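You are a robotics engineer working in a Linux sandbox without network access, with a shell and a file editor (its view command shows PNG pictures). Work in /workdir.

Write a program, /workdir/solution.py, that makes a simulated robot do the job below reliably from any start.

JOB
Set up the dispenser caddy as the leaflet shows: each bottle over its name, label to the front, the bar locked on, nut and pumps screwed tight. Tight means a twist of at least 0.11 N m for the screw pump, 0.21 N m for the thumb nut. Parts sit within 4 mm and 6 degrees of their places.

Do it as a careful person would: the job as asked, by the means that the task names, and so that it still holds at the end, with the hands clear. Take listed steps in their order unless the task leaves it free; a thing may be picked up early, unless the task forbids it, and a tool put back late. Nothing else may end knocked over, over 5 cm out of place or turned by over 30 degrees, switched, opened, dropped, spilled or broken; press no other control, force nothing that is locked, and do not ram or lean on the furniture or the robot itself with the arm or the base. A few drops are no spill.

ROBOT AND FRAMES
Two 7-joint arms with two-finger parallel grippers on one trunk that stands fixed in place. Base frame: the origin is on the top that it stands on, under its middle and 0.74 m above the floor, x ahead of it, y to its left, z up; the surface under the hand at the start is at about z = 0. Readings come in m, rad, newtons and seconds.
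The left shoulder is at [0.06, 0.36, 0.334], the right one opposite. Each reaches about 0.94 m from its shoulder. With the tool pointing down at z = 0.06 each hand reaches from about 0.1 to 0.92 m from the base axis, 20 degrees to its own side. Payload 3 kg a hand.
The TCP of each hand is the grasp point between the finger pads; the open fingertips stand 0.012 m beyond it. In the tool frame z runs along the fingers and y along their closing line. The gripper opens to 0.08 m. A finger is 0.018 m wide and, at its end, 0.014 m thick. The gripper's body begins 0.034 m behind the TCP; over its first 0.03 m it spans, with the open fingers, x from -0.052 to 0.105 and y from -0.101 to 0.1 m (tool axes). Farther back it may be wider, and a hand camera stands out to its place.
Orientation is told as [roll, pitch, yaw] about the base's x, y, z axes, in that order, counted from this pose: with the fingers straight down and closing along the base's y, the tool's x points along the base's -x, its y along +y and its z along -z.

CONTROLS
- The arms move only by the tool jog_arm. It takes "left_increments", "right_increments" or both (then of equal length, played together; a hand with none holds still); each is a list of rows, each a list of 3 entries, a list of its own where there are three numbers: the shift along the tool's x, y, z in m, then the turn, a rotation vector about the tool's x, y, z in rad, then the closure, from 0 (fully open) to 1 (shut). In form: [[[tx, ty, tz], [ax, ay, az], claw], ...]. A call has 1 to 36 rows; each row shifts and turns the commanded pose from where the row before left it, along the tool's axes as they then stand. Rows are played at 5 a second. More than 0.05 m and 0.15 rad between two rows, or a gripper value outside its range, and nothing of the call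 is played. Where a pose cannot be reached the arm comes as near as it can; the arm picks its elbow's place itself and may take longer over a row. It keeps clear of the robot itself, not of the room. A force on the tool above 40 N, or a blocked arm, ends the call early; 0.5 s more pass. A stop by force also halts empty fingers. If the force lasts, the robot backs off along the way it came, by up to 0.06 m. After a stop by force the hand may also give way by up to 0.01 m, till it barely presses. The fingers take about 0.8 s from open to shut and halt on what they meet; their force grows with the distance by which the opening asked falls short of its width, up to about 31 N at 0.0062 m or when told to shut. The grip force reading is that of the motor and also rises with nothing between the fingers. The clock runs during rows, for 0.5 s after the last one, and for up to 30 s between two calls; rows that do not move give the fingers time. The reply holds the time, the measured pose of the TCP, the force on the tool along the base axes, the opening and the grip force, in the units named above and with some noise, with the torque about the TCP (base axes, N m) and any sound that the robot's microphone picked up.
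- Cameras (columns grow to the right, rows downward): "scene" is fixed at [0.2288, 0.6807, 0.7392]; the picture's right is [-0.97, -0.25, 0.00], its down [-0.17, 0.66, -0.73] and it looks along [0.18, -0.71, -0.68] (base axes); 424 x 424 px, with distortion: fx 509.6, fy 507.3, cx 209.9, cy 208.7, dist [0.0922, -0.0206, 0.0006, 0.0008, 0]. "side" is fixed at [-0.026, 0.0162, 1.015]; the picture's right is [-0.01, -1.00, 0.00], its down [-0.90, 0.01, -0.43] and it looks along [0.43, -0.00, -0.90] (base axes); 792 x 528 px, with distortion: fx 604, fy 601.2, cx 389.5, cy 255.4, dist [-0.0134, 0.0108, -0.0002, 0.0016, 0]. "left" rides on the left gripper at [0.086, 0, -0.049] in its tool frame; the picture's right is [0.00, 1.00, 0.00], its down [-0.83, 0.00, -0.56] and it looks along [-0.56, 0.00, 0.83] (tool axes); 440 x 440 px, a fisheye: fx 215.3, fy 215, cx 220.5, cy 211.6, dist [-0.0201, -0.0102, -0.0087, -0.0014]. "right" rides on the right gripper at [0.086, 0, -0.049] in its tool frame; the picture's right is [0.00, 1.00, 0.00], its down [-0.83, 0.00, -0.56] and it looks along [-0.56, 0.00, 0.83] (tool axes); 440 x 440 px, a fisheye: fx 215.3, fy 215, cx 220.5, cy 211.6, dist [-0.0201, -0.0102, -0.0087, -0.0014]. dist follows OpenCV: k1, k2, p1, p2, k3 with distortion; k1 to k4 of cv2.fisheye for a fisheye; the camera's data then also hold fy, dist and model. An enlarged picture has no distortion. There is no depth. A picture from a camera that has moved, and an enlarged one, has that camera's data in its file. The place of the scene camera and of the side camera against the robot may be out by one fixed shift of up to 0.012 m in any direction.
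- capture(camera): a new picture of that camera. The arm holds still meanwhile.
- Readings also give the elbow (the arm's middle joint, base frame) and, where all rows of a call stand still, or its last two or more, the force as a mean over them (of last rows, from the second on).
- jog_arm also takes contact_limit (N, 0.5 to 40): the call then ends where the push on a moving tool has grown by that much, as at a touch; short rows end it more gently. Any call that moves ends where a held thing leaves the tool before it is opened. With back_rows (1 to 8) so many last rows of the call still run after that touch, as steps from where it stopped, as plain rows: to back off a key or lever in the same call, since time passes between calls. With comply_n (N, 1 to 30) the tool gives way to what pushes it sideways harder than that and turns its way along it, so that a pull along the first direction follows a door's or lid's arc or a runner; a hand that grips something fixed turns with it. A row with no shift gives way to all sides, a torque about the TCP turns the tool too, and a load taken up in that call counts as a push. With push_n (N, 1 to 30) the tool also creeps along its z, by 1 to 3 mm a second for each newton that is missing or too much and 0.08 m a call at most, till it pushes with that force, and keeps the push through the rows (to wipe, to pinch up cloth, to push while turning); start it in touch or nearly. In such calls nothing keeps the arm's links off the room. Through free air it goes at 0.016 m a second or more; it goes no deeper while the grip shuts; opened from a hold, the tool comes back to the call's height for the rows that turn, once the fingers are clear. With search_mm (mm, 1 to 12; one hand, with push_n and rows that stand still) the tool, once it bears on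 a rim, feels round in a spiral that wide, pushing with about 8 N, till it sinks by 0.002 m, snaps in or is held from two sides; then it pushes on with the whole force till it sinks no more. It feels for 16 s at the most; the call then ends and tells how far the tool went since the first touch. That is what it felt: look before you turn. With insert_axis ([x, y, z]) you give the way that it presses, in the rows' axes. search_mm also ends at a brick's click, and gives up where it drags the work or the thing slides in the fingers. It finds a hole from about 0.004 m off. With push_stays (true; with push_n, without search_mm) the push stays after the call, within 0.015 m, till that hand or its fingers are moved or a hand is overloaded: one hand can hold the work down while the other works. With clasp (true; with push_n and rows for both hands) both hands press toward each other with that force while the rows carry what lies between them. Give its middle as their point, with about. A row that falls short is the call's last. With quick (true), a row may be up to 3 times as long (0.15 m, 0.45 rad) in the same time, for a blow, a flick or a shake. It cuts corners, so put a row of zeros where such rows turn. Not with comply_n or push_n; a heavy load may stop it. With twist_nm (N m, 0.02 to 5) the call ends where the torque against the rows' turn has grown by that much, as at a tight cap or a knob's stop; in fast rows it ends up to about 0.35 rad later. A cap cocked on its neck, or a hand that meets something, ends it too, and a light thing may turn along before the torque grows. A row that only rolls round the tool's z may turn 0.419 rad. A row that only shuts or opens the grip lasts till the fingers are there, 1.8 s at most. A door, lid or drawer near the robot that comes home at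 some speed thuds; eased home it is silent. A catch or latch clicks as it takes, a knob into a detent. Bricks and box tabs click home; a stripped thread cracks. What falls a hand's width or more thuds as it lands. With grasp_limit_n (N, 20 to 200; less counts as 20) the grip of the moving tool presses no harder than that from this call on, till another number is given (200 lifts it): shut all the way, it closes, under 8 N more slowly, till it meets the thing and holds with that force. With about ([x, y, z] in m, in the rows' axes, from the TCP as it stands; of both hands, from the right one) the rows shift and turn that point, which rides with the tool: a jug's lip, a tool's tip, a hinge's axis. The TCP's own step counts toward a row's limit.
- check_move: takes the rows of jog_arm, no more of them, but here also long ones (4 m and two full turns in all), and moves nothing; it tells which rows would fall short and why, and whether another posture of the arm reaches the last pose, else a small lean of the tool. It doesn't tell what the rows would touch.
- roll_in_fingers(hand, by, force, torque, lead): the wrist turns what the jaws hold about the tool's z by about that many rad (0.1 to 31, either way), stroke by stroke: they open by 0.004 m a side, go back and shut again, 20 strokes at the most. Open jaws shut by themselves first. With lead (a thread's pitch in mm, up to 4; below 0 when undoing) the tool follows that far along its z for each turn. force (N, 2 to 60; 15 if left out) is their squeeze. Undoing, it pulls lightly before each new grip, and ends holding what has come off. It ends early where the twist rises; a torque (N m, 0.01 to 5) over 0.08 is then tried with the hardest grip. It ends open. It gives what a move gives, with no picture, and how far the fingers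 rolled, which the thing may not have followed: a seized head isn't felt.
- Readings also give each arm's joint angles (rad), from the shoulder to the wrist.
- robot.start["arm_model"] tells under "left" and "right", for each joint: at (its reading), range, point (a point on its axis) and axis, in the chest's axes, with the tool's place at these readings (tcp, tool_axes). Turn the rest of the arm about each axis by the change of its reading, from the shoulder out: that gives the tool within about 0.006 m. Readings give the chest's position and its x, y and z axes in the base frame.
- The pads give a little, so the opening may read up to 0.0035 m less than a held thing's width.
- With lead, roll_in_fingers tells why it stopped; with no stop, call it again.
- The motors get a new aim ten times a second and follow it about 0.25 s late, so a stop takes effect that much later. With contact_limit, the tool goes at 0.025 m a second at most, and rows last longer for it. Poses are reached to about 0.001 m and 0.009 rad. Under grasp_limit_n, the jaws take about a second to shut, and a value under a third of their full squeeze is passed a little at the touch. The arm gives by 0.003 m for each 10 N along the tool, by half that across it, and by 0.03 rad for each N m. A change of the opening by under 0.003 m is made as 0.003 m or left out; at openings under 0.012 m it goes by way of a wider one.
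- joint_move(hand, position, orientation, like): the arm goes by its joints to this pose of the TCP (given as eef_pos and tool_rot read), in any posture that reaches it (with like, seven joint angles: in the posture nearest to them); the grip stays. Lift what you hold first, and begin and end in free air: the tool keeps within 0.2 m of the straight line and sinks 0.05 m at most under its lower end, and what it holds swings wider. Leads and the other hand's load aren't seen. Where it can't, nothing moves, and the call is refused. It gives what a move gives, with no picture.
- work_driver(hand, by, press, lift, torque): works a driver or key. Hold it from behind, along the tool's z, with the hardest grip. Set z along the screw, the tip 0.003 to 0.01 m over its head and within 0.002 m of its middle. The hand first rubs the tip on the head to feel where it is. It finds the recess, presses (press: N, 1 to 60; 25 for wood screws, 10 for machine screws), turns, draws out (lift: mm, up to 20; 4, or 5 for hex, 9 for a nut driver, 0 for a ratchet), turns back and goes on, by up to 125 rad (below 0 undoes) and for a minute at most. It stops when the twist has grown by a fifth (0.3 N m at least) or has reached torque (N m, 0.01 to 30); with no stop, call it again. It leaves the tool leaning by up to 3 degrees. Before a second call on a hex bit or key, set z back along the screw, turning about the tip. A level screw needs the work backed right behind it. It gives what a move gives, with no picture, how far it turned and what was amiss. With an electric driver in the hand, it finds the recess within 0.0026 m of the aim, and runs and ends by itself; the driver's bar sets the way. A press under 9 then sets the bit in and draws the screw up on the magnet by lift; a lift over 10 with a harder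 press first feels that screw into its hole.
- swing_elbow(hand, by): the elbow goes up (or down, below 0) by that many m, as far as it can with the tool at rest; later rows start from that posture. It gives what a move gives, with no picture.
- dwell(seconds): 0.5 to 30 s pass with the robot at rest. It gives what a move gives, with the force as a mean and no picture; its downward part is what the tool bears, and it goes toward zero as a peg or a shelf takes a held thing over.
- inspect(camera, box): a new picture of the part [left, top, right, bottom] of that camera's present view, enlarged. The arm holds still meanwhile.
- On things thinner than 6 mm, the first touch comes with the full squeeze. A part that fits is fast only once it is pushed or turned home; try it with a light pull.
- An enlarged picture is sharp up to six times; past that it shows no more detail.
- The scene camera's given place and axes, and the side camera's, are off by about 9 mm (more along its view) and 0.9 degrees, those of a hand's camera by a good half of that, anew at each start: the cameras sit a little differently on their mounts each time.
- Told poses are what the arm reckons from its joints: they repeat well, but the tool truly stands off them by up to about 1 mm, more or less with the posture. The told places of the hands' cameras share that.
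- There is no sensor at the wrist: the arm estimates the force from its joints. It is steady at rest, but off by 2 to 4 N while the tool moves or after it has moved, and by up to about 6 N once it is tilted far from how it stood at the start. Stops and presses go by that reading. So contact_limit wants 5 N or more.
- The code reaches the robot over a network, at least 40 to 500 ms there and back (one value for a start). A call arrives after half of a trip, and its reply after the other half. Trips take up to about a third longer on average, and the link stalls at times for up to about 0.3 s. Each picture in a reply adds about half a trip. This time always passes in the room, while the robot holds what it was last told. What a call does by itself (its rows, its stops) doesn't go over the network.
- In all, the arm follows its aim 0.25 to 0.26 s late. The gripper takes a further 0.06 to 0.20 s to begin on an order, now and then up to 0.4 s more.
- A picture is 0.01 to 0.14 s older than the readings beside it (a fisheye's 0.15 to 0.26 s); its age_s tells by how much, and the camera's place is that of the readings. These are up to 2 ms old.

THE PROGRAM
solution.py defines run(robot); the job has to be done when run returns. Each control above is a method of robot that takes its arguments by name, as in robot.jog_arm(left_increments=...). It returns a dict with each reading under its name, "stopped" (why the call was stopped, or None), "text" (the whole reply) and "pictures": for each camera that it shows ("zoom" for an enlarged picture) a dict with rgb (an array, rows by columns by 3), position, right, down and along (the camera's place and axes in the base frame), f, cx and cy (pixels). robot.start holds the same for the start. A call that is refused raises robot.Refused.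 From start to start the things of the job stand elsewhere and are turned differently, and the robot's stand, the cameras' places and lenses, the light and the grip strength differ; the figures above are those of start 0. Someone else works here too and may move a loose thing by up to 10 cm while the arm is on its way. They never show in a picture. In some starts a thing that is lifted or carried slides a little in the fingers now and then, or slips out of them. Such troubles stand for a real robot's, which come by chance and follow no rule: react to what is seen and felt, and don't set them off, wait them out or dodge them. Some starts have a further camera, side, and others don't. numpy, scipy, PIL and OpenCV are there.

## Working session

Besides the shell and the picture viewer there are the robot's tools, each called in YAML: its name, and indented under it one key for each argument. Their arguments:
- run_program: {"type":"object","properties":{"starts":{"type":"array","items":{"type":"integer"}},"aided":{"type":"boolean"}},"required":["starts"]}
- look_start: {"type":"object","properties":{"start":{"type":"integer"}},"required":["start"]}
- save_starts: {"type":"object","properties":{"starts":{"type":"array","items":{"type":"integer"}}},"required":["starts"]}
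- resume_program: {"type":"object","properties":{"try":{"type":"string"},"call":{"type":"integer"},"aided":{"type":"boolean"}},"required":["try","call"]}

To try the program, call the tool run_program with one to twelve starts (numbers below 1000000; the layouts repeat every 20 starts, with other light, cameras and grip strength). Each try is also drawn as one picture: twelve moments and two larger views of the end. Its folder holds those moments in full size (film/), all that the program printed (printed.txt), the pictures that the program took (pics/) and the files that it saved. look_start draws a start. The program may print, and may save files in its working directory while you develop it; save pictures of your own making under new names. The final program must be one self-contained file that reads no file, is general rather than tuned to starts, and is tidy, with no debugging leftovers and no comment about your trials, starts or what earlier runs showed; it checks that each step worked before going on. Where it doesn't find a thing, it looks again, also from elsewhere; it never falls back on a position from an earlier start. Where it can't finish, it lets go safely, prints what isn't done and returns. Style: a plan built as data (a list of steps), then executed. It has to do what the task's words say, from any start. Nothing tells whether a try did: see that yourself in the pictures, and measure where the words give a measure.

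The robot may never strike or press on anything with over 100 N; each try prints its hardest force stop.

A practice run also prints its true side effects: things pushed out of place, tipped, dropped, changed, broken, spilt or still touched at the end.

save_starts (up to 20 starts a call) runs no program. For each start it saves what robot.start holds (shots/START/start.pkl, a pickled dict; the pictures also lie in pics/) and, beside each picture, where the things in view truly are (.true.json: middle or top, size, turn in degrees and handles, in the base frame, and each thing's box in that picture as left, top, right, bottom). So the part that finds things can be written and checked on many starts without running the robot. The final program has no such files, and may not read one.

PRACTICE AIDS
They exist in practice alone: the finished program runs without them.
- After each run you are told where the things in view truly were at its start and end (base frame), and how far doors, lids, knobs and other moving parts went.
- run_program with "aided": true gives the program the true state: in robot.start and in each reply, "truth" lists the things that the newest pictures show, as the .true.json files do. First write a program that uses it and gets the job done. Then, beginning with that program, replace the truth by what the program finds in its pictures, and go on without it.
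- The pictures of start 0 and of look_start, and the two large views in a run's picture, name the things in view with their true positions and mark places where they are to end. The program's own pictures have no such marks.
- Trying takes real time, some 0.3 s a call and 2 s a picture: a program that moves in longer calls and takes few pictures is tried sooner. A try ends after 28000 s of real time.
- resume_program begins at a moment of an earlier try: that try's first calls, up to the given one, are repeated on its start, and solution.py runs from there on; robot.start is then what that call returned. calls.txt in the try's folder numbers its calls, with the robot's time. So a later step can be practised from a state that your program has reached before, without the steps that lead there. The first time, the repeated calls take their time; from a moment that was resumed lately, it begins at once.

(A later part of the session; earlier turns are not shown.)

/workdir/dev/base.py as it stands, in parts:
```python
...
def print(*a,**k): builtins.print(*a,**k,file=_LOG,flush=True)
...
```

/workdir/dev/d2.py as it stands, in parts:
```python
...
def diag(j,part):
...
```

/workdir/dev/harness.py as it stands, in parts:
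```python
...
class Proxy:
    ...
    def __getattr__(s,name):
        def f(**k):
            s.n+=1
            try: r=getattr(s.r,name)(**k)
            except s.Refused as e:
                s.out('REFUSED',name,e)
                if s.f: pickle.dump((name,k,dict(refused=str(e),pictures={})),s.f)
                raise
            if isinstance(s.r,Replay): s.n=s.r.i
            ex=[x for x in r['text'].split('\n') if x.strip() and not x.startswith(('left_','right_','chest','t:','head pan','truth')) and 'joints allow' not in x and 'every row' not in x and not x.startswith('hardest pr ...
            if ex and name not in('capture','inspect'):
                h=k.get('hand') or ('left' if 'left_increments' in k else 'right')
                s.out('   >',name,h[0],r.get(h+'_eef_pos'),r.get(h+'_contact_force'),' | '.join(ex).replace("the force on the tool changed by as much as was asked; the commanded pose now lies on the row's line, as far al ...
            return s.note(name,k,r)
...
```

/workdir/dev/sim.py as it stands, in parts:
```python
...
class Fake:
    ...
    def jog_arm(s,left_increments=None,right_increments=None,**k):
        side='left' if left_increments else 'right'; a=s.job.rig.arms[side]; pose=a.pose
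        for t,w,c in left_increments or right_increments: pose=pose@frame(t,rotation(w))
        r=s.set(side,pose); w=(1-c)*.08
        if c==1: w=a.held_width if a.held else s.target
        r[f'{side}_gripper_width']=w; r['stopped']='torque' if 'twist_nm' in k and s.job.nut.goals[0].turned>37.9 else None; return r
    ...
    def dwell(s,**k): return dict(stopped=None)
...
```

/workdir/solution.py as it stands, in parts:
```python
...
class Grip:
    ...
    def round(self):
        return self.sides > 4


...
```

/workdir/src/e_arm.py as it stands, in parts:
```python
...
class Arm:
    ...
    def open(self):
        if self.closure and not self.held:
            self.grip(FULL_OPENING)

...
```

```bash
cd /workdir/dev && sed -i "s/'truth')) and 'joints allow'/'truth','stops so far')) and 'joints allow'/" harness.py; cd ..; for r in 116 122; do echo == $r; grep -v "check_move" runs/051_start$r/log.txt | grep -v "  > .*[]] stops so far: ., the hardest at .. N$" | grep -B3 -A2 "passed its limit" | cut -c1-220; done; cd dev; cat calls.py; python3 calls.py 051_start116 282 289 | cut -c1-250
```

```text
== 116
[ 274   473  960]  locate bar v2 s0.9 m0.93 o0.75 sc119 [227.  114.2  12. ] y-81 t0.0 err[ 1.  -0.8  0. ] dy-0 T0
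[ 277   473  969] PICK bar left spot[ 6.   1.3 17.3] z[ 0.   -0.26 -0.97] x[ 0.   -0.97  0.26] out [ 0.  0. 30.]
[ 283   492  977]  refit bar s0.9 m0.91 o0.83 d [-1.5 -0.1  0. ] [ 0.  0. -0.] [225.4 114.1  12. ] y-82 t0.0 err[-0.6 -0.9  0. ] dy-1 T0
[ 287   500  982]    > jog_arm l [0.228, 0.1082, 0.0294] [-1.4, -0.2, 0.4] stops so far: 1, the hardest at 40 N | stopped in row 1 (left hand): the force on the tool passed its limit at 40 N (the readings are from after 
[ 297   516 1006]  refit bar s0.9 m0.93 o0.92 d [-1.7 -1.5 -0.5] [-0.1  0.   0.1] [459.2 482.8  24.5] y135 t0.4 err[ 1.2  0.8 -0.5] dy-0 T2
[ 301   527 1017] SET bar True z -0.3 on ('table', array([0.46, 0.48, 0.  ]), np.float64(1.0))
== 122
[ 537   934 1542] TURN nut right 3.14 3.14
[ 544   946 1550]  refit caddy s0.4 m0.64 o0.83 d [0.2 0.  0. ] [ 0.   0.  -0.1] [430.7  62.9   0. ] y-101 t0.0 err[-0.3 -0.1  1. ] dy-0 T0
[ 544   946 1551]  refit nut s0.3 m0.91 o0.64 d [-0.1  0.   0.8] [0. 0. 0.] [409.2 -47.  111.4] y169 t0.0 err[-0.8 -1.  -0.1] dy-81 T0
[ 548   954 1558]    > jog_arm r [0.4083, -0.047, 0.1261] [-1.9, -1.8, 3.7] stops so far: 1, the hardest at 40 N | stopped in row 1 (right hand): the force on the tool passed its limit at 40 N (the readings are from afte
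[ 556   972 1590]  refit caddy s0.5 m0.67 o0.86 d [-0.7 -0.6  0. ] [ 0.   0.  -0.1] [430.   62.2   0. ] y-101 t0.0 err[-1.  -0.8  1. ] dy-0 T0
[ 556   972 1590]  refit nut s0.3 m0.94 o0.55 d [-0.3  0.2 -0.8] [0. 0. 0.] [408.1 -47.5 110.3] y-11 t0.0 err[-0.9 -0.5 -0.2] dy-79 T0
import sys,numpy as np
from harness import records
np.set_printoptions(precision=4,suppress=True,linewidth=220)
run,a,b=sys.argv[1],int(sys.argv[2]),int(sys.argv[3])
for i,(n,k,r) in enumerate(records(f'../runs/{run}/calls.pkl')):
    if i>b: break
    if i>=a and n not in('check_move','inspect','capture'):
        h=k.get('hand') or ('left' if 'left_increments' in k else 'right' if 'right_increments' in k else h)
        rows=k.get(h+'_increments')
        print(i,n,h[0],len(rows) if rows else '',{x:y for x,y in k.items() if 'incr' not in x and x not in('like','position','orientation','hand')},r.get(h+'_eef_pos'),r.get(h+'_tool_rot'),'F',r.get(h+'_contact_force'),'T',r.get(h+'_wrist_torque'),'w',r.get(h+'_gripper_width'),r.get(h+'_finger_force'),(r.get('stopped') or '')[:40])
    elif n=='jog_arm': h='left' if 'left_increments' in k else 'right'
    elif 'hand' in k: h=k['hand']
284 jog_arm l 17 {'contact_limit': 12} [0.2266, 0.1089, 0.0294] [0.0, 0.258, 0.147] F [-1.1, -1.1, -1.6] T [0.07, 0.02, -0.16] w 0.0559 0.0 
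285 jog_arm l 2 {} [0.228, 0.1082, 0.0291] [0.0, 0.26, 0.147] F [-2.0, -0.7, -0.6] T [0.04, -0.09, -0.11] w 0.0559 0.1 
286 jog_arm l 2 {} [0.2279, 0.1082, 0.029] [-0.002, 0.267, 0.147] F [-1.2, -0.6, -0.2] T [0.03, -0.04, 0.01] w 0.0559 0.0 
287 jog_arm l 1 {'grasp_limit_n': 200} [0.228, 0.1082, 0.0294] [-0.004, 0.271, 0.145] F [-1.4, -0.2, 0.4] T [0.15, -0.08, -0.03] w 0.0454 23.0 stopped in row 1 (left hand): the force 
288 dwell l  {'seconds': 0.6} [0.2279, 0.1082, 0.0295] [-0.002, 0.271, 0.145] F [-1.2, 0.0, 0.4] T [0.16, -0.08, -0.05] w 0.0454 23.1 
289 jog_arm l 7 {'contact_limit': 14} [0.2277, 0.1083, 0.059] [-0.002, 0.269, 0.145] F [-2.1, -1.4, -2.8] T [0.08, -0.24, -0.08] w 0.0454 21.9 
```

```bash
cd /workdir && cat > dev/exp_search.py <<'E'
import numpy as np
from scipy.spatial.transform import Rotation
DOWN=np.diag([-1.,1,-1])
def run(robot):
    r=robot.dwell(seconds=0.5)
    side=min(('left','right'),key=lambda s:r[s+'_eef_pos'][2])
    def show(tag,r,text=True):
        print(tag,r['t'],r[side+'_eef_pos'],r[side+'_contact_force'],r[side+'_gripper_width'],[l for l in r['text'].split('\n') if l.strip() and not l.startswith(('left_','right_','chest','t:','truth'))] if text else '')
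    def truth():
        r=robot.capture(camera=side); print([(t['name'][:9],np.round(t['centre'],4).tolist(),t['yaw'],t['tilt']) for t in r['truth'] if t['name'] in('locking bar','dispenser caddy') or 'bottle' in t['name']])
    show('start',r,False); truth()
    R=Rotation.from_euler('xyz',r[side+'_tool_rot']).as_matrix()@DOWN
    r=robot.jog_arm(**{side+'_increments':[[[0,0,0],[0,0,0],1.0]]*2},push_n=8,search_mm=4,insert_axis=(-R[2]).tolist())
    show('search',r); truth()
E
cp dev/exp_search.py solution.py; grep -n "jog_arm" runs/051_start124/calls.txt | sed -n '1,400p' | awk -F: '$1>=360 && $1<=366' | cut -c1-200
```

```text
360:360 545.5 s jog_arm
361:361 546.5 s jog_arm
362:362 551.0 s jog_arm
363:363 552.4 s jog_arm
```

resume_program:
  try: "051_start124"
  call: 362
  aided: true

```text
start 124: the program ran to its end; ended at 572 s after 4 calls; force stops 0; side effects: pd bar is still touched; picture: runs/052_start124/film.png
truly, at the start (base frame, m): dispenser caddy middle [0.327, 0.064, 0.059], turned -77.0 degrees; shampoo bottle middle [0.223, 0.414, 0.056], turned -128.0 degrees; conditioner bottle middle [0.262, 0.285, 0.056], turned -91.0 degrees; body wash bottle middle [0.342, 0.247, 0.056], turned -95.0 degrees; locking bar middle [0.18, 0.123, 0.015], turned -85.0 degrees; screw pump middle [0.353, -0.143, 0.076], turned -84.0 degrees; screw pump middle [0.369, -0.206, 0.076], turned -76.0 degrees; screw pump middle [0.41, -0.356, 0.011], turned -95.0 degrees; thumb nut middle [0.225, -0.077, 0.011], turned -9.0 degrees; leaflet middle [0.515, 0.129, 0.133], turned -88.0 degrees; pump stand middle [0.378, -0.204, 0.047], turned -76.0 degrees
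truly, at the end (base frame, m): dispenser caddy middle [0.326, 0.064, 0.059], turned -77.0 degrees; shampoo bottle middle [0.306, 0.159, 0.065], turned -79.0 degrees; conditioner bottle middle [0.321, 0.09, 0.064], turned -77.0 degrees; body wash bottle middle [0.336, 0.021, 0.064], turned -77.0 degrees; locking bar middle [0.328, 0.063, 0.102], turned -79.0 degrees; screw pump middle [0.353, -0.143, 0.076], turned -84.0 degrees; screw pump middle [0.369, -0.206, 0.076], turned -76.0 degrees; screw pump middle [0.41, -0.356, 0.011], turned -95.0 degrees; thumb nut middle [0.225, -0.077, 0.011], turned -9.0 degrees; bar rest middle [0.182, 0.118, 0.006], turned -85.0 degrees; leaflet middle [0.515, 0.129, 0.133], turned -88.0 degrees; pump stand middle [0.378, -0.204, 0.047], turned -76.0 degrees
start 552.1 [0.3304, 0.051, 0.126] [0.9, 2.5, 1.5] 0.0374 
[('dispenser', [0.327, 0.064, 0.059], -77.0, 0), ('shampoo b', [0.306, 0.157, 0.064], -77.0, 0), ('condition', [0.322, 0.089, 0.064], -77.0, 0), ('body wash', [0.337, 0.021, 0.064], -78.0, 0), ('locking b', [0.328, 0.06, 0.116], -77.0, 3)]
search 572.0 [0.33, 0.0545, 0.1108] [-4.3, -10.7, 11.3] 0.0374 ["right joints allow a turn about the tool's z of: [3.665, -3.665]", 'the right tool went since the first touch: [0.0, 0.0032, -0.0002]']
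[('dispenser', [0.326, 0.064, 0.059], -77.0, 0), ('shampoo b', [0.306, 0.159, 0.065], -79.0, 2), ('condition', [0.321, 0.09, 0.064], -77.0, 1), ('body wash', [0.336, 0.021, 0.064], -77.0, 0), ('locking b', [0.328, 0.063, 0.102], -79.0, 0)]
```

```bash
cd /workdir && cat > dev/exp_search.py <<'E'
import numpy as np
from scipy.spatial.transform import Rotation
DOWN=np.diag([-1.,1,-1]); MODE='search'
def run(robot):
    S=dict(r=robot.dwell(seconds=0.5))
    side=min(('left','right'),key=lambda s:S['r'][s+'_eef_pos'][2])
    pos=lambda:np.array(S['r'][side+'_eef_pos']); R=lambda:Rotation.from_euler('xyz',S['r'][side+'_tool_rot']).as_matrix()@DOWN
    def show(tag):
        r=S['r']; print(' ',tag,round(r['t']),(pos()*1e3).round(1),r[side+'_contact_force'],[l[:90] for l in r['text'].split('\n') if l.strip() and not l.startswith(('left_','right_','chest','t:','truth','stopped','stops')) and 'joints allow' not in l],bool(r['stopped']))
    def truth():
        r=robot.capture(camera=side); print('   ',' '.join(f"{t['name'][:3]}{np.round(np.array(t['centre'])*1e3).astype(int).tolist()}y{t['yaw']:.0f}t{t['tilt']}" for t in r['truth'] if t['name'] in('locking bar','dispenser caddy','shampoo bottle')))
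    def move(pts,step=.001,**k):
        P=[pos()]
        for p in pts: n=max(1,int(np.ceil(np.linalg.norm(p-P[-1])/step))); P+=list(np.linspace(P[-1],p,n+1)[1:])
        rows=[[(R().T@(b-a)).tolist(),[0,0,0],1.0] for a,b in zip(P,P[1:])]
        for i in range(0,len(rows),36):
            S['r']=robot.jog_arm(**{side+'_increments':rows[i:i+36]},**k)
            if S['r']['stopped']: return True
    seat=.1115; Z=np.array([0,0,1.]); home=pos()
    at=lambda p,z:np.r_[p[:2],z]
    def finish(centre):
        if pos()[2]>seat+.003: move([at(pos(),seat-.003)],contact_limit=10); show('push')
        if pos()[2]>seat+.003:
            S['r']=robot.jog_arm(**{side+'_increments':[[[0,0,0],[0,0,0],1.0]]*2},push_n=10,search_mm=4,insert_axis=(-R()[2]).tolist()); show('search')
        truth()
    finish(home)
    for off in [(2,0),(0,2),(-2,0),(0,-2),(2,2),(-2.5,1)]:
        if pos()[2]>seat+.003: print('FAILED'); break
        home=pos(); print(off)
        move([at(home,seat+.032)],.005); c=home+np.r_[off,0]*1e-3; move([at(c,seat+.032)]*2); move([at(c,seat-.003)],contact_limit=7); show('down'); finish(c)
E
cp dev/exp_search.py solution.py
```

```text
(no output)
```

resume_program:
  try: "051_start124"
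  call: 362
  aided: true

```text
start 124: the program ran to its end; ended at 634 s after 33 calls; force stops 0; side effects: pd bar is still touched; picture: runs/053_start124/film.png
truly, at the start (base frame, m): dispenser caddy middle [0.327, 0.064, 0.059], turned -77.0 degrees; shampoo bottle middle [0.223, 0.414, 0.056], turned -128.0 degrees; conditioner bottle middle [0.262, 0.285, 0.056], turned -91.0 degrees; body wash bottle middle [0.342, 0.247, 0.056], turned -95.0 degrees; locking bar middle [0.18, 0.123, 0.015], turned -85.0 degrees; screw pump middle [0.353, -0.143, 0.076], turned -84.0 degrees; screw pump middle [0.369, -0.206, 0.076], turned -76.0 degrees; screw pump middle [0.41, -0.356, 0.011], turned -95.0 degrees; thumb nut middle [0.225, -0.077, 0.011], turned -9.0 degrees; leaflet middle [0.515, 0.129, 0.133], turned -88.0 degrees; pump stand middle [0.378, -0.204, 0.047], turned -76.0 degrees
truly, at the end (base frame, m): dispenser caddy middle [0.327, 0.063, 0.059], turned -77.0 degrees; shampoo bottle middle [0.306, 0.157, 0.064], turned -78.0 degrees; conditioner bottle middle [0.321, 0.089, 0.064], turned -77.0 degrees; body wash bottle middle [0.337, 0.02, 0.064], turned -77.0 degrees; locking bar middle [0.328, 0.061, 0.101], turned -78.0 degrees; screw pump middle [0.353, -0.143, 0.076], turned -84.0 degrees; screw pump middle [0.369, -0.206, 0.076], turned -76.0 degrees; screw pump middle [0.41, -0.356, 0.011], turned -95.0 degrees; thumb nut middle [0.225, -0.077, 0.011], turned -9.0 degrees; bar rest middle [0.182, 0.118, 0.006], turned -85.0 degrees; leaflet middle [0.515, 0.129, 0.133], turned -88.0 degrees; pump stand middle [0.378, -0.204, 0.047], turned -76.0 degrees
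  push 556 [329.7  51.  111. ] [-2.5, 5.5, 5.9] [] False
    dis[327, 64, 59]y-77t0 sha[306, 158, 64]y-77t0 loc[328, 60, 101]y-77t0
(2, 0)
  down 565 [330.9  51.  121.8] [0.7, 1.3, 2.0] [] True
  push 568 [331.1  51.2 111.2] [-0.4, 1.8, 6.0] [] False
    dis[327, 63, 59]y-77t0 sha[306, 157, 64]y-77t0 loc[329, 60, 102]y-77t0
(0, 2)
  down 575 [331.2  53.9 132.2] [0.4, -0.9, 2.8] [] True
  push 579 [330.8  52.6 121.4] [0.9, -1.3, 1.5] [] True
  search 585 [329.6  51.9 111. ] [1.2, -1.5, 1.4] ['the right tool went since the first touch: [-0.0012, -0.0011, -0.0105]'] True
    dis[327, 63, 59]y-77t0 sha[306, 157, 64]y-77t0 loc[328, 61, 101]y-77t1
(-2, 0)
  down 594 [328.5  51.7 121.3] [3.4, -1.4, 3.5] [] True
  push 596 [328.4  51.6 121.2] [4.7, -4.5, 0.6] [] True
  search 599 [329.5  51.6 110.6] [0.0, 0.1, 3.8] ['the right tool went since the first touch: [0.0003, -0.0004, -0.0082]'] True
    dis[327, 63, 59]y-77t0 sha[306, 157, 64]y-78t0 loc[327, 61, 101]y-78t0
(0, -2)
  down 610 [330.   50.5 110.9] [1.0, -1.7, 4.3] [] False
    dis[327, 63, 59]y-77t0 sha[306, 157, 64]y-78t0 loc[328, 60, 101]y-78t0
(2, 2)
  down 620 [331.7  51.5 118.7] [-0.1, 1.8, 2.3] [] True
  push 622 [331.7  51.5 110.8] [-2.3, -3.0, 7.4] [] False
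    dis[327, 63, 59]y-77t0 sha[307, 157, 64]y-78t1 loc[329, 61, 101]y-78t0
(-2.5, 1)
  down 634 [329.8  51.5 110.8] [0.5, -0.6, 4.7] [] True
    dis[327, 63, 59]y-77t0 sha[306, 157, 64]y-78t0 loc[328, 61, 101]y-78t0
```

```bash
cd /workdir; python3 - <<'E'
import glob,re,collections
C=collections.defaultdict(collections.Counter); odd=[]
for d in sorted(glob.glob('runs/04[49]_*')+glob.glob('runs/051_*')+glob.glob('runs/036_*')):
    n=0;name=None
    for l in open(d+'/log.txt'):
        if ' PICK ' in l: name=l.split('PICK ')[1].split()[0]; n=0
        if 'trouble' in l: n=0
        if name and 'refit '+name in l: n+=1
        if ' SET ' in l:
            w=l.split(' SET ')[1]; k=('bottle' if 'bottle' in w else w.split()[0],w.split(' on ')[1][:5].strip()); C[k][(n,'True' in w)]+=1
            if n>3 and k[0]!='bar' or 'False' in w: odd.append((d[5:],l[:60].strip(),n))
for k,v in C.items(): print(k,dict(sorted(v.items())))
for o in odd: print(o)
E
```

```text
('bottle', 'caddy') {(3, False): 1, (3, True): 107, (4, True): 2, (5, True): 4, (6, True): 6, (7, True): 1, (8, True): 1}
('bar', 'caddy') {(2, False): 1, (3, True): 33, (5, True): 1, (6, True): 1, (7, True): 2, (9, True): 1}
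('nut', 'caddy') {(2, True): 1, (3, True): 21, (4, True): 2, (5, True): 2, (6, True): 9, (8, True): 1, (13, True): 1, (14, True): 1, (15, False): 6, (16, False): 1, (20, False): 1}
('pump', 'caddy') {(3, True): 106}
('pump', 'pump') {(4, True): 3, (5, True): 19}
('pump', "('tab") {(1, True): 16, (2, False): 4, (2, True): 4, (3, False): 2, (3, True): 2, (4, False): 1, (4, True): 1}
('bottle', "('tab") {(1, True): 2, (2, True): 14, (4, True): 1}
('bar', "('tab") {(0, True): 1, (2, True): 11}
('nut', "('tab") {(1, True): 3, (20, True): 1}
('036_start20', '[ 942  1637 1609] SET pump True z 2.3 on pump stand', 5)
('036_start20', "[1146  2004 1934] SET pump False z 25.0 on ('table', array([", 2)
('036_start20', '[1236  2188 2105] SET pump True z 0.5 on pump stand', 4)
('036_start25', '[ 205   356  485] SET conditioner bottle True z 0.1 on caddy', 5)
('036_start25', '[1151  1954 1862] SET pump True z -0.1 on pump stand', 5)
('036_start26', '[ 551   812  831] SET nut True z 1.4 on caddy', 6)
('036_start26', '[1387  2140 2046] SET pump True z 0.7 on pump stand', 5)
('036_start31', '[ 266   479  615] SET conditioner bottle True z -0.5 on cadd', 6)
('036_start31', '[ 346   605  722] SET body wash bottle True z 1.1 on caddy', 6)
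('036_start31', '[ 480   816  892] SET nut True z 1.6 on caddy', 5)
('036_start34', '[ 215   344  517] SET conditioner bottle True z -0.2 on cadd', 6)
('036_start34', "[1110  1732 1709] SET pump False z 23.9 on ('table', array([", 2)
('036_start35', '[ 385   606  719] SET nut True z -2.6 on caddy', 5)
('036_start35', '[ 524   791  908] SET nut False z 15.7 on caddy', 16)
('036_start35', '[ 651   965 1121] SET nut False z 15.9 on caddy', 15)
('036_start35', '[ 784  1147 1368] SET nut False z 15.6 on caddy', 15)
('036_start35', '[ 908  1323 1601] SET nut False z 16.5 on caddy', 15)
('036_start35', '[1040  1504 1852] SET nut False z 15.9 on caddy', 15)
('036_start35', '[1174  1688 2090] SET nut False z 15.4 on caddy', 15)
('036_start35', '[1309  1873 2372] SET nut False z 16.5 on caddy', 15)
('036_start36', '[ 517   839  906] SET nut True z 1.7 on caddy', 6)
('036_start36', "[1229  2046 1966] SET pump False z 1.3 on ('table', array([0", 2)
('036_start36', "[1237  2063 1994] SET pump False z 19.2 on ('table', array([", 3)
('036_start36', "[1247  2087 2020] SET pump True z -1.5 on ('table', array([0", 4)
('036_start36', '[1299  2184 2100] SET pump True z 0.1 on pump stand', 5)
('044_start22', '[ 434   678  814] SET nut True z 0.5 on caddy', 6)
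('044_start22', '[1244  1963 1986] SET pump True z -0.6 on pump stand', 5)
('044_start23', '[1117  1728 1781] SET pump True z -0.8 on pump stand', 5)
('044_start40', '[ 998  2024 1899] SET pump True z -0.8 on pump stand', 5)
('044_start40', '[1284  2611 2408] SET pump True z 0.7 on pump stand', 4)
('044_start45', '[ 152   255  439] SET shampoo bottle True z 0.0 on caddy', 5)
('044_start45', '[ 395   595  738] SET nut True z 0.7 on caddy', 6)
('044_start45', '[1141  1784 1875] SET pump True z 3.1 on pump stand', 5)
('044_start46', '[ 218   362  539] SET conditioner bottle True z 0.9 on caddy', 5)
('044_start46', '[ 407   639  782] SET nut True z 1.3 on caddy', 6)
('044_start46', "[1123  1871 1954] SET pump False z 24.7 on ('table', array([", 2)
('044_start46', "[1128  1880 1971] SET pump False z 24.0 on ('table', array([", 3)
('044_start46', "[1134  1892 1990] SET pump False z 25.8 on ('table', array([", 4)
('044_start54', '[ 374   606  761] SET nut True z 1.4 on caddy', 6)
('044_start54', '[1065  1735 1779] SET pump True z 2.5 on pump stand', 5)
('044_start55', '[ 383   566  718] SET nut True z 0.9 on caddy', 6)
('049_start100', '[ 199   319  940] SET conditioner bottle False z 19.4 on cad', 3)
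('049_start100', "[ 212   350  983] SET conditioner bottle True z -0.7 on ('ta", 4)
('049_start104', '[ 249   443 1043] SET conditioner bottle True z 0.4 on caddy', 4)
('049_start104', '[ 332   572 1206] SET body wash bottle True z 0.9 on caddy', 6)
('049_start104', '[ 501   837 1559] SET nut True z 2.3 on caddy', 4)
('049_start104', '[1221  2096 3042] SET pump True z 0.5 on pump stand', 5)
('049_start110', '[1145  2263 2992] SET pump True z 0.9 on pump stand', 5)
('049_start79', '[ 373   672 1255] SET body wash bottle True z 0.1 on caddy', 5)
('049_start80', '[1236  2557 3354] SET pump True z 1.0 on pump stand', 4)
('049_start80', '[1443  2976 3791] SET pump True z 1.2 on pump stand', 5)
('049_start84', '[ 574  1033 1725] SET nut True z 0.7 on caddy', 8)
('049_start84', '[1313  2407 3236] SET pump True z 0.1 on pump stand', 5)
('049_start87', '[ 162   311  857] SET shampoo bottle True z -0.8 on caddy', 6)
('049_start87', '[ 331   589 1150] SET bar False z 53.2 on caddy', 2)
('049_start87', '[1526  2790 3606] SET pump True z -0.3 on pump stand', 5)
('049_start90', '[ 236   390 1022] SET conditioner bottle True z 0.2 on caddy', 8)
('049_start90', '[1200  1964 2837] SET pump True z 0.3 on pump stand', 5)
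('049_start94', '[ 156   253  822] SET shampoo bottle True z 0.1 on caddy', 6)
('049_start97', '[ 428   633 1288] SET nut True z 1.0 on caddy', 6)
('051_start111', '[ 331   546 1044] SET conditioner bottle True z -0.2 on cadd', 7)
('051_start114', '[1089  1752 2483] SET pump True z 0.4 on pump stand', 5)
('051_start115', '[ 392   593 1117] SET nut True z 1.4 on caddy', 6)
('051_start116', '[1124  1994 2741] SET pump True z -0.1 on pump stand', 5)
('051_start117', '[1166  2293 3010] SET pump True z 0.1 on pump stand', 5)
('051_start118', '[ 601  1014 1612] SET nut False z 19.5 on caddy', 20)
('051_start118', "[ 611  1044 1651] SET nut True z -3.1 on ('table', array([0.", 20)
('051_start118', '[ 886  1538 2244] SET nut True z 0.1 on caddy', 13)
('051_start120', '[ 197   320  772] SET conditioner bottle True z 0.3 on caddy', 4)
('051_start120', '[ 500   734 1327] SET nut True z 1.2 on caddy', 14)
('051_start122', '[ 500   878 1479] SET nut True z 2.0 on caddy', 4)
('051_start122', '[1193  2102 2907] SET pump True z 0.3 on pump stand', 5)
```

```bash
cd /workdir && grep -v "check_move" runs/051_start118/log.txt | sed -n '/PICK nut/,/TURN nut/p' | grep -v "refit caddy\|locate\|confirm" | cut -c1-165 | awk 'NR<=34 || NR>58' | head -75; echo; grep -v "check_move" runs/051_start120/log.txt | sed -n '/PICK nut/,/TURN nut/p' | cut -c1-165 | head -20
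```

```text
[ 339   596 1073] PICK nut right spot[ 0.6  0.3 16.9] z[-0.22 -0.13 -0.97] x[-0.84 -0.48  0.26] out [ 0.  0. 30.]
[ 347   606 1081]  refit nut s0.8 m0.85 o0.74 d [-0.3 -1.3  0. ] [0. 0. 0.] [ 299.  -212.5    0. ] y0 t0.0 err[ 1.  -0.5 -0.5] dy126 T0
[ 355   618 1095]    > jog_arm r [0.2992, -0.2126, 0.1302] [-1.1, -0.1, -0.1] stopped in row 4 (right hand): the held thing left the tool; the commanded pose is now 
[ 355   620 1095] ## trouble: the nut has slipped
[ 401   707 1239] PICK nut left spot[-4.1 -2.4 -0.7] z[0.43 0.25 0.87] x[-0.75 -0.43  0.5 ] out [ 0.  0. 40.]
[ 410   733 1248]  refit nut s0.8 m0.86 o0.55 d [0.2 0.2 0. ] [0. 0. 0.] [ 333.  -259.4   21. ] y2 t180.0 err[ 1.  -0.4 -0.5] dy168 T180
[ 425   761 1289]    > jog_arm l [0.4287, 0.5623, 0.0234] [1.2, -1.9, 1.9] stopped in row 29 (left hand): CONTACT
[ 425   768 1289] SET nut True z -0.2 on ('table', array([0.43, 0.56, 0.02]), np.float64(-0.3))
[ 445   792 1336] PICK nut left spot[ 0.   0.  14.5] z[ 0.  0. -1.] x[-1.  0.  0.] out [ 0.  0. 30.]
[ 451   812 1342]  refit nut s0.8 m0.85 o0.45 d [ 0.7 -0.3  0. ] [0. 0. 0.] [430.9 570.3   0. ] y60 t0.0 err[ 0.9  3.3 -4.5] dy-120 T90
[ 464   833 1365]  refit nut s0.9 m0.90 o0.45 d [ 0.3 -0.4  0.9] [-9.3  1.2 -3.3] [391.2 -91.3 151.6] y-108 t9.3 err[ 0.5 -2.6 -3. ] dy-124 T89
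[ 468   840 1376]  refit nut s0.8 m0.92 o0.47 d [0.4 1.2 0.9] [-1.7  0.3  0. ] [391.  -92.1 127.6] y-105 t1.8 err[ 2.1 -0.7 -2.9] dy-114 T98
[ 472   845 1385]    > jog_arm l [0.3903, -0.0946, 0.133] [-1.3, 1.0, 0.4] stopped in row 9 (left hand): CONTACT
[ 476   850 1389]  refit nut s0.7 m0.92 o0.41 d [ 0.2 -0.   0. ] [ 0. -0. -0.] [390.7 -91.  126.8] y-104 t0.3 err[ 1.7 -0.  -2.7] dy-110 T99
[ 480   856 1399]    > jog_arm l [0.3916, -0.0943, 0.1331] [0.0, 0.1, 2.6] stopped in row 10 (left hand): CONTACT
[ 484   861 1404]  refit nut s0.7 m0.91 o0.46 d [ 0.  -0.3  0.2] [ 0. -0.  0.] [392.3 -91.8 127.3] y-105 t0.2 err[ 1.3 -0.8 -2.2] dy-111 T99
[ 488   866 1413]    > jog_arm l [0.3906, -0.0922, 0.1334] [0.9, 0.3, 1.1] stopped in row 10 (left hand): CONTACT
[ 492   871 1419]  refit nut s0.7 m0.93 o0.46 d [ 0.3 -0.2  0.2] [-0.  0. -0.] [391.4 -89.5 127.1] y-104 t0.2 err[ 1.5 -0.4 -2.4] dy-111 T99
[ 496   877 1428]    > jog_arm l [0.389, -0.0922, 0.1333] [-1.0, -0.2, 3.0] stopped in row 10 (left hand): CONTACT
[ 500   882 1433]  refit nut s0.7 m0.92 o0.43 d [ 0.3 -0.3  0.3] [-0. -0.  0.] [389.9 -89.4 127.1] y-105 t0.2 err[ 1.9 -0.3 -2.4] dy-111 T99
[ 504   886 1441]    > jog_arm l [0.3882, -0.0949, 0.1327] [-0.6, -1.7, 1.1] stopped in row 11 (left hand): CONTACT
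[ 508   892 1445]  refit nut s0.8 m0.91 o0.43 d [ 0.  -0.2  0.3] [-0. -0. -0.] [389.1 -91.9 127.4] y-105 t0.3 err[ 2.  -0.9 -3.1] dy-111 T99
[ 512   897 1454]    > jog_arm l [0.3892, -0.0969, 0.1325] [0.1, 0.5, 2.2] stopped in row 12 (left hand): CONTACT
[ 516   902 1460]  refit nut s0.8 m0.91 o0.42 d [-0.1 -0.3  0.3] [ 0. -0. -0.] [389.6 -93.  127.1] y-105 t0.1 err[ 1.6 -1.  -2.4] dy-111 T100
[ 520   908 1469]    > jog_arm l [0.3915, -0.0963, 0.1327] [-0.9, -0.4, 1.3] stopped in row 12 (left hand): CONTACT
[ 524   914 1475]  refit nut s0.8 m0.91 o0.44 d [ 0.2 -0.2  0.2] [ 0. -0.  0.] [392.3 -93.2 127.2] y-105 t0.0 err[ 1.3 -0.2 -3.3] dy-110 T100
[ 528   918 1483]    > jog_arm l [0.3934, -0.0948, 0.1329] [-0.2, 0.5, 1.7] stopped in row 10 (left hand): CONTACT
[ 532   924 1487]  refit nut s0.7 m0.91 o0.45 d [ 0.1 -0.3  0.3] [-0. -0.  0.] [394.3 -92.  126.9] y-105 t0.0 err[ 1.3 -1.  -2.6] dy-110 T100
[ 536   928 1497]    > jog_arm l [0.3932, -0.0929, 0.1332] [-0.5, 0.0, 0.9] stopped in row 11 (left hand): CONTACT
[ 540   934 1502]  refit nut s0.7 m0.92 o0.41 d [-0.3 -0.1  0.2] [ 0. -0.  0.] [393.5 -89.1 126.9] y-104 t0.2 err[ 1.4 -0.1 -2.6] dy-110 T100
[ 544   939 1513]    > jog_arm l [0.3908, -0.0915, 0.1333] [-1.2, 0.6, 1.3] stopped in row 11 (left hand): CONTACT
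[ 548   945 1519]  refit nut s0.7 m0.92 o0.38 d [-0.3 -0.3  0.3] [ 0. -0.  0.] [391.2 -88.7 127.1] y-104 t0.2 err[ 1.2 -0.6 -3.4] dy-110 T100
[ 552   950 1529]    > jog_arm l [0.3888, -0.091, 0.1334] [-1.3, 1.1, 1.7] stopped in row 10 (left hand): CONTACT
[ 556   955 1535]  refit nut s0.7 m0.92 o0.38 d [ 0.2 -0.5  0.5] [ 0. -0. -0.] [389.9 -88.3 127.5] y-105 t0.4 err[ 1.9 -0.3 -3. ] dy-111 T100
[ 756  1328 1966]    > jog_arm l [0.4329, 0.5608, 0.0213] [-0.2, -1.7, 2.1] stopped in row 28 (left hand): CONTACT
[ 756  1335 1966] SET nut True z -1.1 on ('table', array([0.43, 0.56, 0.02]), np.float64(-0.3))
[ 776  1360 2001] PICK nut left spot[ 1.8  3.1 18. ] z[-0.35 -0.61 -0.71] x[ 0.35  0.61 -0.71] out [ 0.  0. 40.]
[ 784  1382 2008]  refit nut s0.8 m0.81 o0.61 d [-0.5  0.  -0. ] [ 0.  0. -0.] [423.1 561.3  14.8] y91 t90.0 err[-0.4  0.4 -0.2] dy1 T90
[ 800  1408 2042]  refit nut s-0.1 m0.89 o0.66 d [ 0.4 -2.1 -1.6] [-0.6 -0.1 -0. ] [390.9 -93.  149.7] y45 t0.2 err[ 0.9 -1.   0.2] dy43 T4
[ 804  1414 2050]  refit nut s-0.1 m0.92 o0.65 d [-0.8  2.3 -0.8] [-3.  -0.8 -0. ] [390.5 -91.2 126.3] y46 t3.3 err[-0.6  1.4 -1.2] dy44 T4
[ 808  1420 2065]    > jog_arm l [0.3897, -0.0932, 0.1388] [-1.2, -0.5, 5.0] stopped in row 12 (left hand): CONTACT
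[ 812  1426 2073]  refit nut s-0.1 m0.90 o0.56 d [-0.2  0.   0. ] [-0. -0.  0.] [390.8 -95.3 126.7] y45 t0.2 err[-0.2  1.6 -0.8] dy43 T1
[ 816  1432 2084]    > jog_arm l [0.3918, -0.0929, 0.1388] [-1.7, -1.3, 4.8] stopped in row 14 (left hand): CONTACT
[ 820  1438 2089]  refit nut s-0.1 m0.91 o0.55 d [-0.2  0.  -0.2] [ 0. -0. -0.] [392.4 -94.4 126.6] y45 t0.1 err[-0.6  1.6 -0.9] dy43 T1
[ 823  1442 2099]    > jog_arm l [0.3905, -0.0917, 0.1388] [-0.5, 0.0, 5.0] stopped in row 13 (left hand): CONTACT
[ 827  1448 2104]  refit nut s-0.1 m0.92 o0.56 d [-0.1  0.   0.2] [0. 0. 0.] [391.2 -93.2 127. ] y45 t0.3 err[-0.8  1.8 -0.5] dy44 T1
[ 831  1454 2117]    > jog_arm l [0.3896, -0.0906, 0.1389] [-2.1, 1.9, 4.1] stopped in row 13 (left hand): CONTACT
[ 835  1460 2123]  refit nut s-0.1 m0.91 o0.53 d [-0.1  0.   0.1] [ 0.  0. -0.] [390.  -92.6 126.7] y45 t0.1 err[-0.   1.4 -0.8] dy44 T1
[ 839  1465 2137]    > jog_arm l [0.388, -0.0931, 0.1387] [-1.3, 0.8, 3.9] stopped in row 15 (left hand): CONTACT
[ 843  1471 2143]  refit nut s-0.1 m0.91 o0.55 d [-0.   0.1  0.1] [0. 0. 0.] [389.5 -94.4 126.9] y45 t0.3 err[-0.6  1.6 -0.6] dy43 T0
[ 847  1477 2153]    > jog_arm l [0.3896, -0.0944, 0.1387] [-0.3, 0.1, 2.3] stopped in row 15 (left hand): CONTACT
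[ 851  1483 2159]  refit nut s-0.1 m0.93 o0.55 d [-0.   0.1 -0.1] [0. 0. 0.] [390.4 -96.1 127.1] y45 t0.2 err[-0.6  1.9 -0.4] dy44 T0
[ 854  1488 2172]    > jog_arm l [0.3909, -0.0947, 0.1386] [0.4, 2.1, 4.1] stopped in row 14 (left hand): CONTACT
[ 858  1494 2178]  refit nut s-0.1 m0.90 o0.52 d [-0.1  0.1  0.3] [0. 0. 0.] [391.3 -95.9 127.2] y45 t0.2 err[-0.7  2.1 -0.3] dy44 T0
[ 862  1500 2190]    > jog_arm l [0.3933, -0.0925, 0.1386] [-0.1, 0.8, 4.5] stopped in row 13 (left hand): CONTACT
[ 866  1505 2195]  refit nut s-0.1 m0.90 o0.55 d [0.  0.1 0.3] [0. 0. 0.] [394.1 -94.1 126.9] y45 t0.3 err[ 0.   1.9 -0.6] dy43 T0
[ 870  1511 2207]    > jog_arm l [0.3926, -0.0909, 0.1387] [0.3, 2.4, 4.3] stopped in row 12 (left hand): CONTACT
[ 874  1516 2212]  refit nut s-0.1 m0.91 o0.51 d [-0.1  0.1  0.4] [ 0.  0. -0.] [393.  -92.8 126.8] y45 t0.3 err[ 0.   2.2 -0.7] dy44 T0
[ 878  1522 2223]    > jog_arm l [0.3921, -0.0899, 0.1386] [-1.0, 1.8, 2.8] stopped in row 13 (left hand): CONTACT
[ 882  1528 2228]  refit nut s-0.1 m0.91 o0.52 d [-0.   0.   0.5] [ 0.  0. -0.] [392.4 -91.6 127. ] y45 t0.2 err[-0.6  1.4 -0.5] dy44 T0
[ 886  1533 2244]    > jog_arm l [0.3888, -0.0884, 0.1322] [-0.3, -0.7, 4.6] stopped in row 19 (left hand): CONTACT
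[ 886  1538 2244] SET nut True z 0.1 on caddy
[ 905  1560 2267] TURN nut left 3.14 0.0

[ 386   584 1084] PICK nut left spot[ 0.6  0.3 16.9] z[-0.22 -0.13 -0.97] x[ 0.84  0.48 -0.26] out [ 0.  0. 30.]
[ 393   603 1091]  refit nut s0.9 m0.91 o0.61 d [-0.2  1.   0. ] [0. 0. 0.] [ 253.8 -116.     0. ] y55 t0.0 err[ 0.8  0.  -0.5] dy149 T0
[ 406   619 1112]  refit nut s0.1 m0.78 o0.58 d [-0.  -0.4  0.6] [-0. -0.  0.] [445.8 -41.4 151.6] y97 t0.3 err[-0.2  0.7  1.1] dy143 T1
[ 406   619 1112]  refit caddy s0.4 m0.77 o0.76 d [ 1.6 -0.4  0. ] [0.  0.  0.2] [434.   69.9   0. ] y-83 t0.0 err[ 2.  -1.1  1. ] dy0 T0
[ 410   623 1119]  refit nut s0.1 m0.79 o0.61 d [-0.4  0.6 -0.4] [-2.4 -1.8 -0. ] [447.8 -40.7 126.7] y97 t2.8 err[-0.5  1.7  0.1] dy143 T1
[ 410   623 1120]  refit caddy s0.3 m0.78 o0.74 d [0.1 0.2 0. ] [ 0.  0. -0.] [434.1  70.1   0. ] y-83 t0.0 err[ 2.1 -0.9  1. ] dy0 T0
[ 414   628 1131]    > jog_arm l [0.4487, -0.0416, 0.1357] [-1.4, 0.2, -0.3] stopped in row 12 (left hand): CONTACT
[ 418   633 1138]  refit nut s0.2 m0.77 o0.54 d [-0.1 -0.1 -0.1] [-0.  0.  0.] [448.5 -41.3 126.6] y97 t0.5 err[-0.4  0.8  0.1] dy143 T2
[ 418   633 1140]  refit caddy s0.4 m0.77 o0.75 d [-0.3  0.1  0. ] [ 0.  0. -0.] [433.8  70.2   0. ] y-83 t0.0 err[ 1.8 -0.8  1. ] dy0 T0
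[ 422   637 1154]    > jog_arm l [0.4501, -0.0423, 0.1357] [-0.6, -1.2, 0.2] stopped in row 13 (left hand): CONTACT
[ 426   642 1160]  refit nut s0.2 m0.77 o0.49 d [ 0.1 -0.1  0. ] [0. 0. 0.] [450.  -41.7 126.9] y97 t0.3 err[-0.1  1.2  0.4] dy143 T2
[ 426   642 1160]  refit caddy s0.4 m0.77 o0.78 d [-0.  0.  0.] [ 0.  0. -0.] [434.1  70.1   0. ] y-83 t0.0 err[ 2.1 -0.9  1. ] dy0 T0
[ 430   646 1174]    > jog_arm l [0.449, -0.0397, 0.1356] [-0.2, -0.5, 0.4] stopped in row 14 (left hand): CONTACT
[ 434   652 1179]  refit nut s0.2 m0.78 o0.48 d [-0.1 -0.3  0.1] [0. 0. 0.] [449.2 -39.8 127.2] y97 t0.2 err[-0.8  1.2  0.7] dy143 T2
[ 434   652 1179]  refit caddy s0.4 m0.79 o0.76 d [-0.1 -0.1  0. ] [ 0.   0.  -0.1] [434.  70.   0.] y-83 t0.0 err[ 2. -1.  1.] dy0 T0
[ 438   656 1187]    > jog_arm l [0.4468, -0.0396, 0.1332] [-0.9, 0.6, 0.3] stopped in row 14 (left hand): CONTACT
[ 442   661 1193]  refit nut s0.2 m0.77 o0.53 d [ 0.2 -0.1  0.3] [ 0.  0. -0.] [447.1 -39.6 128. ] y97 t0.2 err[0.1 1.4 0.5] dy143 T3
[ 442   661 1196]  refit caddy s0.4 m0.78 o0.74 d [0.1 0.2 0. ] [ 0.   0.  -0.1] [434.2  70.2   0. ] y-83 t0.0 err[ 2.2 -0.8  1. ] dy0 T0
[ 446   666 1204]    > jog_arm l [0.4464, -0.0411, 0.135] [-1.0, 1.0, -0.2] stopped in row 11 (left hand): CONTACT
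[ 450   671 1208]  refit nut s0.2 m0.78 o0.53 d [ 0.2 -0.1  0.1] [ 0.  0. -0.] [446.3 -42.  127.4] y97 t0.2 err[-0.7  1.   0.9] dy143 T3
```

```bash
cd /workdir && cat src/b_models.py | sed -n '1,206p'
```

```text
# ------------------------------------------------------------------ models
# Each thing stands on its own z = 0; x runs along the caddy towards the post, -y is the front.

POCKETS = {'shampoo': -0.096, 'conditioner': -0.026, 'body wash': 0.044}
POST = 0.112
POCKET_FLOOR, CADDY_TOP, POST_TOP, BAR_TOP, STUD_TOP = 0.008, 0.024, 0.098, 0.104, 0.118
BAR_MIDDLE = 0.003
NUT_LOOSE, NUT_PITCH = 0.111, 0.00125
COLLAR_TIGHT, COLLAR_LOOSE, COLLAR_PITCH = 0.108, 0.114, 0.003
TUBE, TUBE_WIDTH = 0.078, 0.0048
STAND_HOLES, STAND_TOP = (-0.065, 0.0, 0.065), 0.094
LABEL = (-0.017, 0.017), (0.029, 0.066)
BOTTLE_HALF = 0.023
REST_TOP = 0.012
PUMP_ROLL = 1.17
FINGER_ROOM = 0.011
SHOULDERS = {'left': np.array([0.06, 0.36, 0.334]), 'right': np.array([0.06, -0.36, 0.334])}
CAMERA, CAMERA_SLANT = np.array([0.086, 0, -0.049]), 0.597


def square(half, z, x):
    return np.array([(x + i * half, j * half, z) for i, j in ((-1, -1), (1, -1), (1, 1), (-1, 1))])


def caddy_shape():
    stud = lathe([(0.0039, POST_TOP), (0.0039, STUD_TOP - 0.001), (0.003, STUD_TOP)], 'brass', POST, 16)
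    return Shape([box(0.13, 0.034, (0, CADDY_TOP), 'dark'), rod(0.008, CADDY_TOP, POST_TOP, 'brass', POST), stud],
                 [(square(0.0245, CADDY_TOP, x), Z) for x in POCKETS.values()])


def bottle_shape(colour):
    """The upright faces of a white bottle take on the colour of the table: they count as pale."""
    return Shape([box(BOTTLE_HALF, BOTTLE_HALF, (0, 0.090), 'pale' if colour == 'white' else colour, 0.0015),
                  lathe([(0.011, 0.090), (0.0114, 0.110), (0.0103, 0.112)], colour)], [(ring(0.0088, 0.112), Z)])


def bar_shape():
    holes = [(0.013, x - BAR_MIDDLE) for x in POCKETS.values()] + [(0.0048, POST - BAR_MIDDLE)]
    return Shape([box(0.123, 0.019, (0, 0.006), 'brass')],
                 [(ring(radius, z, x), facing) for radius, x in holes for z, facing in ((0, -Z), (0.006, Z))],
                 [ring(radius - 0.001, 0.003, x) for radius, x in holes])


def nut_shape():
    wheel = lathe([(0.014, 0.007), (0.0148, 0.008), (0.0148, 0.020), (0.014, 0.021)], 'brass')
    return Shape([wheel, rod(0.009, 0, 0.007, 'brass')], [(ring(0.0045, 0), -Z)], turned=True)


def pump_shape():
    """Its z = 0 is the underside of the collar."""
    head = lathe([(0.0088, 0.0293), (0.0094, 0.0303), (0.0094, 0.0394), (0.0083, 0.041)], 'brass')
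    tube = lathe([(0.0012, -TUBE), (TUBE_WIDTH / 2, 0.004 - TUBE), (TUBE_WIDTH / 2, 0)], 'white', sides=12)
    bend = (0.008, 0.0357, 0), (0.0247, 0.0357, 0), (0.0271, 0.0349, 0.63), (0.0291, 0.031, 1.26)
    spout = [apply(frame((0, -y, z), rotation((QUARTER + slant) * X)), ring(0.003, 0, sides=12))
             for y, z, slant in bend]
    return Shape([rod(0.0146, 0, 0.0183, 'brass'), rod(0.004, 0.0183, 0.0293, 'brass', sides=12), head,
                  Solid(np.vstack(spout[:2]), 'brass'), Solid(np.vstack(spout[1:]), 'brass'), tube], spacing=0.003)


def stand_shape():
    walls = [box(xs, 0.024, (0.008, 0.086), 'wood') for xs in ((-0.095, -0.086), (0.086, 0.095))]
    return Shape([box(0.095, 0.045, (0, 0.008), 'wood'), box(0.095, 0.024, (0.086, STAND_TOP), 'wood')] + walls,
                 [(ring(0.004, STAND_TOP, x, 12), Z) for x in STAND_HOLES])


def rest_shape():
    ends = [box(xs, 0.026, (0, 0.012), 'wood') for xs in ((-0.0745, -0.0665), (0.0665, 0.0745))]
    return Shape([box(0.0665, 0.004, (0, 0.012), 'wood')] + ends)


def leaflet_shape():
    outline = ((-0.096, 0), (0.089, 0.265), (0.096, 0))
    return Shape([Solid([(x, y, z) for x in (-0.21, 0.21) for y, z in outline], 'print')], spacing=0.01)


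@lru_cache(None)
def hand_shape(millimetres):
    """The gripper at an opening, in the tool's frame."""
    solids = [box(0.021, 0.101, (-0.055, -0.034)), box(0.032, 0.103, (-0.108, -0.048)),
              box((-0.052, -0.03), 0.03, (-0.092, -0.046)), box((0.074, 0.106), 0.015, (-0.078, -0.04)),
              box((0.03, 0.09), 0.009, (-0.13, -0.066)), rod(0.052, -0.26, -0.105, sides=12)]
    for side in (-1, 1):
        def slab(half, inner, outer, z):
            return [(x, side * (millimetres / 2000 + y), z) for x in (-half, half) for y in (inner, outer)]
        solids += [Solid(slab(0.009, 0, 0.014, 0.012) + slab(0.009, 0, 0.015, -0.007)),
                   Solid(slab(0.0095, 0.007, 0.016, -0.004) + slab(0.0105, 0.017, 0.032, -0.022)),
                   Solid(slab(0.0105, 0.011, 0.032, -0.022) + slab(0.0105, 0.011, 0.034, -0.036))]
    return Shape(solids)


def hand_at(pose, opening):
    return Thing(hand_shape(round(opening * 1000)), pose)


def limb(a, b, radius):
    return Thing(Shape([rod(radius, 0, np.linalg.norm(b - a), sides=8)]), frame(a, rotation(turn_onto(Z, b - a))))


def robot_body():
    """The feet of both arms and the mast between them."""
    foot = Shape([rod(0.07, 0, 0.42, sides=12), box((-0.155, 0.04), 0.095, (0, 0.11))], spacing=0.012)
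    mast = Shape([rod(0.055, 0, 0.04, sides=12), box((-0.04, 0.045), 0.035, (0, 0.7))], spacing=0.008)
    return [Thing(foot, frame(shoulder * (1, 1, 0))) for shoulder in SHOULDERS.values()] + [Thing(mast, frame())]


@dataclass
class Grip:
    """A point of a part at which the fingers can close on it."""
    spot: np.ndarray
    width: float
    sides: int      # from how many ways round its z they can come
    room: float = FINGER_ROOM   # how much wider they open

    @property
    def round(self):
        return self.sides > 4


@dataclass
class Pinch(Grip):
    """A grip for cramped places: the fingers close along one line of the part, and stay short of the spot."""
    line: tuple = (0, 0, 1)
    backs: tuple = (0,)


@dataclass(eq=False)
class Item(Thing):
    """A thing on the table, with what is known about finding and handling it."""
    name: str = ''
    rests: tuple = (frame(),)   # the poses in which it rests, but for their place and yaw
    twins: tuple = ()           # changes of its pose that are hard to tell from afar
    same: tuple = (frame(),)    # changes of its pose that leave its shape as it is
    grips: tuple = ()           # the best first
    pinch: Pinch = None
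    goals: tuple = ()           # the places in which it is to end
    tries: list = field(default_factory=list)   # the arms and poses with which it has been reached for

    @property
    def sides(self):
        return self.grips[0].sides if self.grips else 0

    @property
    def spot(self):
        return self.grips[0].spot if self.grips else self.shape.middle

    def grip(self, grasp):
        """The grip that goes with a grasp, a pose of the hand in the part's frame."""
        if self.pinch and abs(grasp[:3, 1] @ self.pinch.line) > 0.7:
            return self.pinch
        return min(self.grips, key=lambda grip: np.linalg.norm(apply(grasp, 0.003 * Z) - grip.spot))

    def width(self, grasp):
        return self.grip(grasp).width

    def opening(self, grasp):
        return self.width(grasp) + self.grip(grasp).room

    def drift(self, pose):
        """How far its parts are from where another pose has them."""
        return np.linalg.norm(apply(pose, self.shape.corners) - self.corners, axis=1).max()

    def tried(self, arm, hand):
        return sum(other is arm and np.dot(separation(pose, hand), (1, 0.1)) < 0.04 for other, pose in self.tries)


def lying(shape, roll=0.0, slope=0.0):
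    """The pose of a shape on the table, its z along -y."""
    pose = spin((QUARTER - slope) * X) @ spin(roll * Z)
    return shifted(pose, -lowest(shape, pose) * Z)


def overturned(shape):
    return frame(shape.high[2] * Z, rotation(HALF * X))


def make_bottle(name, colour):
    shape = bottle_shape(colour)
    grips = [Grip(z * Z, 2 * BOTTLE_HALF, 4) for z in (0.085, 0.07, 0.045, 0.02)]
    return Item(shape, name=name + ' bottle', rests=(frame(), lying(shape)), same=[spin(a * Z) for a in angles(4)],
                grips=grips + [Grip(0.103 * Z, 0.0228, 12)])


def make_bar():
    """Where there is no room beside it, the fingertips go into two of its holes."""
    shape = bar_shape()
    return Item(shape, name='bar', rests=(frame(), frame(REST_TOP * Z)), same=(frame(), overturned(shape)),
                twins=[frame(z * Z) @ spin(a * Z) for z in (0, -REST_TOP, REST_TOP) for a in (0, HALF)][1:],
                grips=[Grip(np.array([x, 0, 0.004]), 0.038, 2) for x in (0.006, -0.064, 0.075)],
                pinch=Pinch(np.array([0.006, 0, 0.0125]), 0.048, 2, 0.008, X, (0, 0.0012, 0.0025, 0.0038, 0.005)))


def make_nut():
    shape = nut_shape()
    rests = frame(), overturned(shape), lying(shape), lying(shape, slope=-TURN / 24), lying(shape, slope=0.63)
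    return Item(shape, name='nut', rests=rests, same=[spin(a * Z) for a in angles(12)],
                grips=[Grip(z * Z, 0.03, 12) for z in (0.0145, 0.0075)])


def make_pump():
    shape = pump_shape()
    grips = [Grip(z * Z, 0.0295 if z > 0 else TUBE_WIDTH, 12) for z in (0.016, 0.01, -0.03, -0.05, -0.068)]
    return Item(shape, name='pump', rests=[lying(shape, roll) for roll in (-PUMP_ROLL, PUMP_ROLL)],
                twins=[spin(a * Z) for a in angles(8)[1:]], grips=grips,
                pinch=Pinch(0.0205 * Z, 0.041, 2, backs=(0.0163,)))
```

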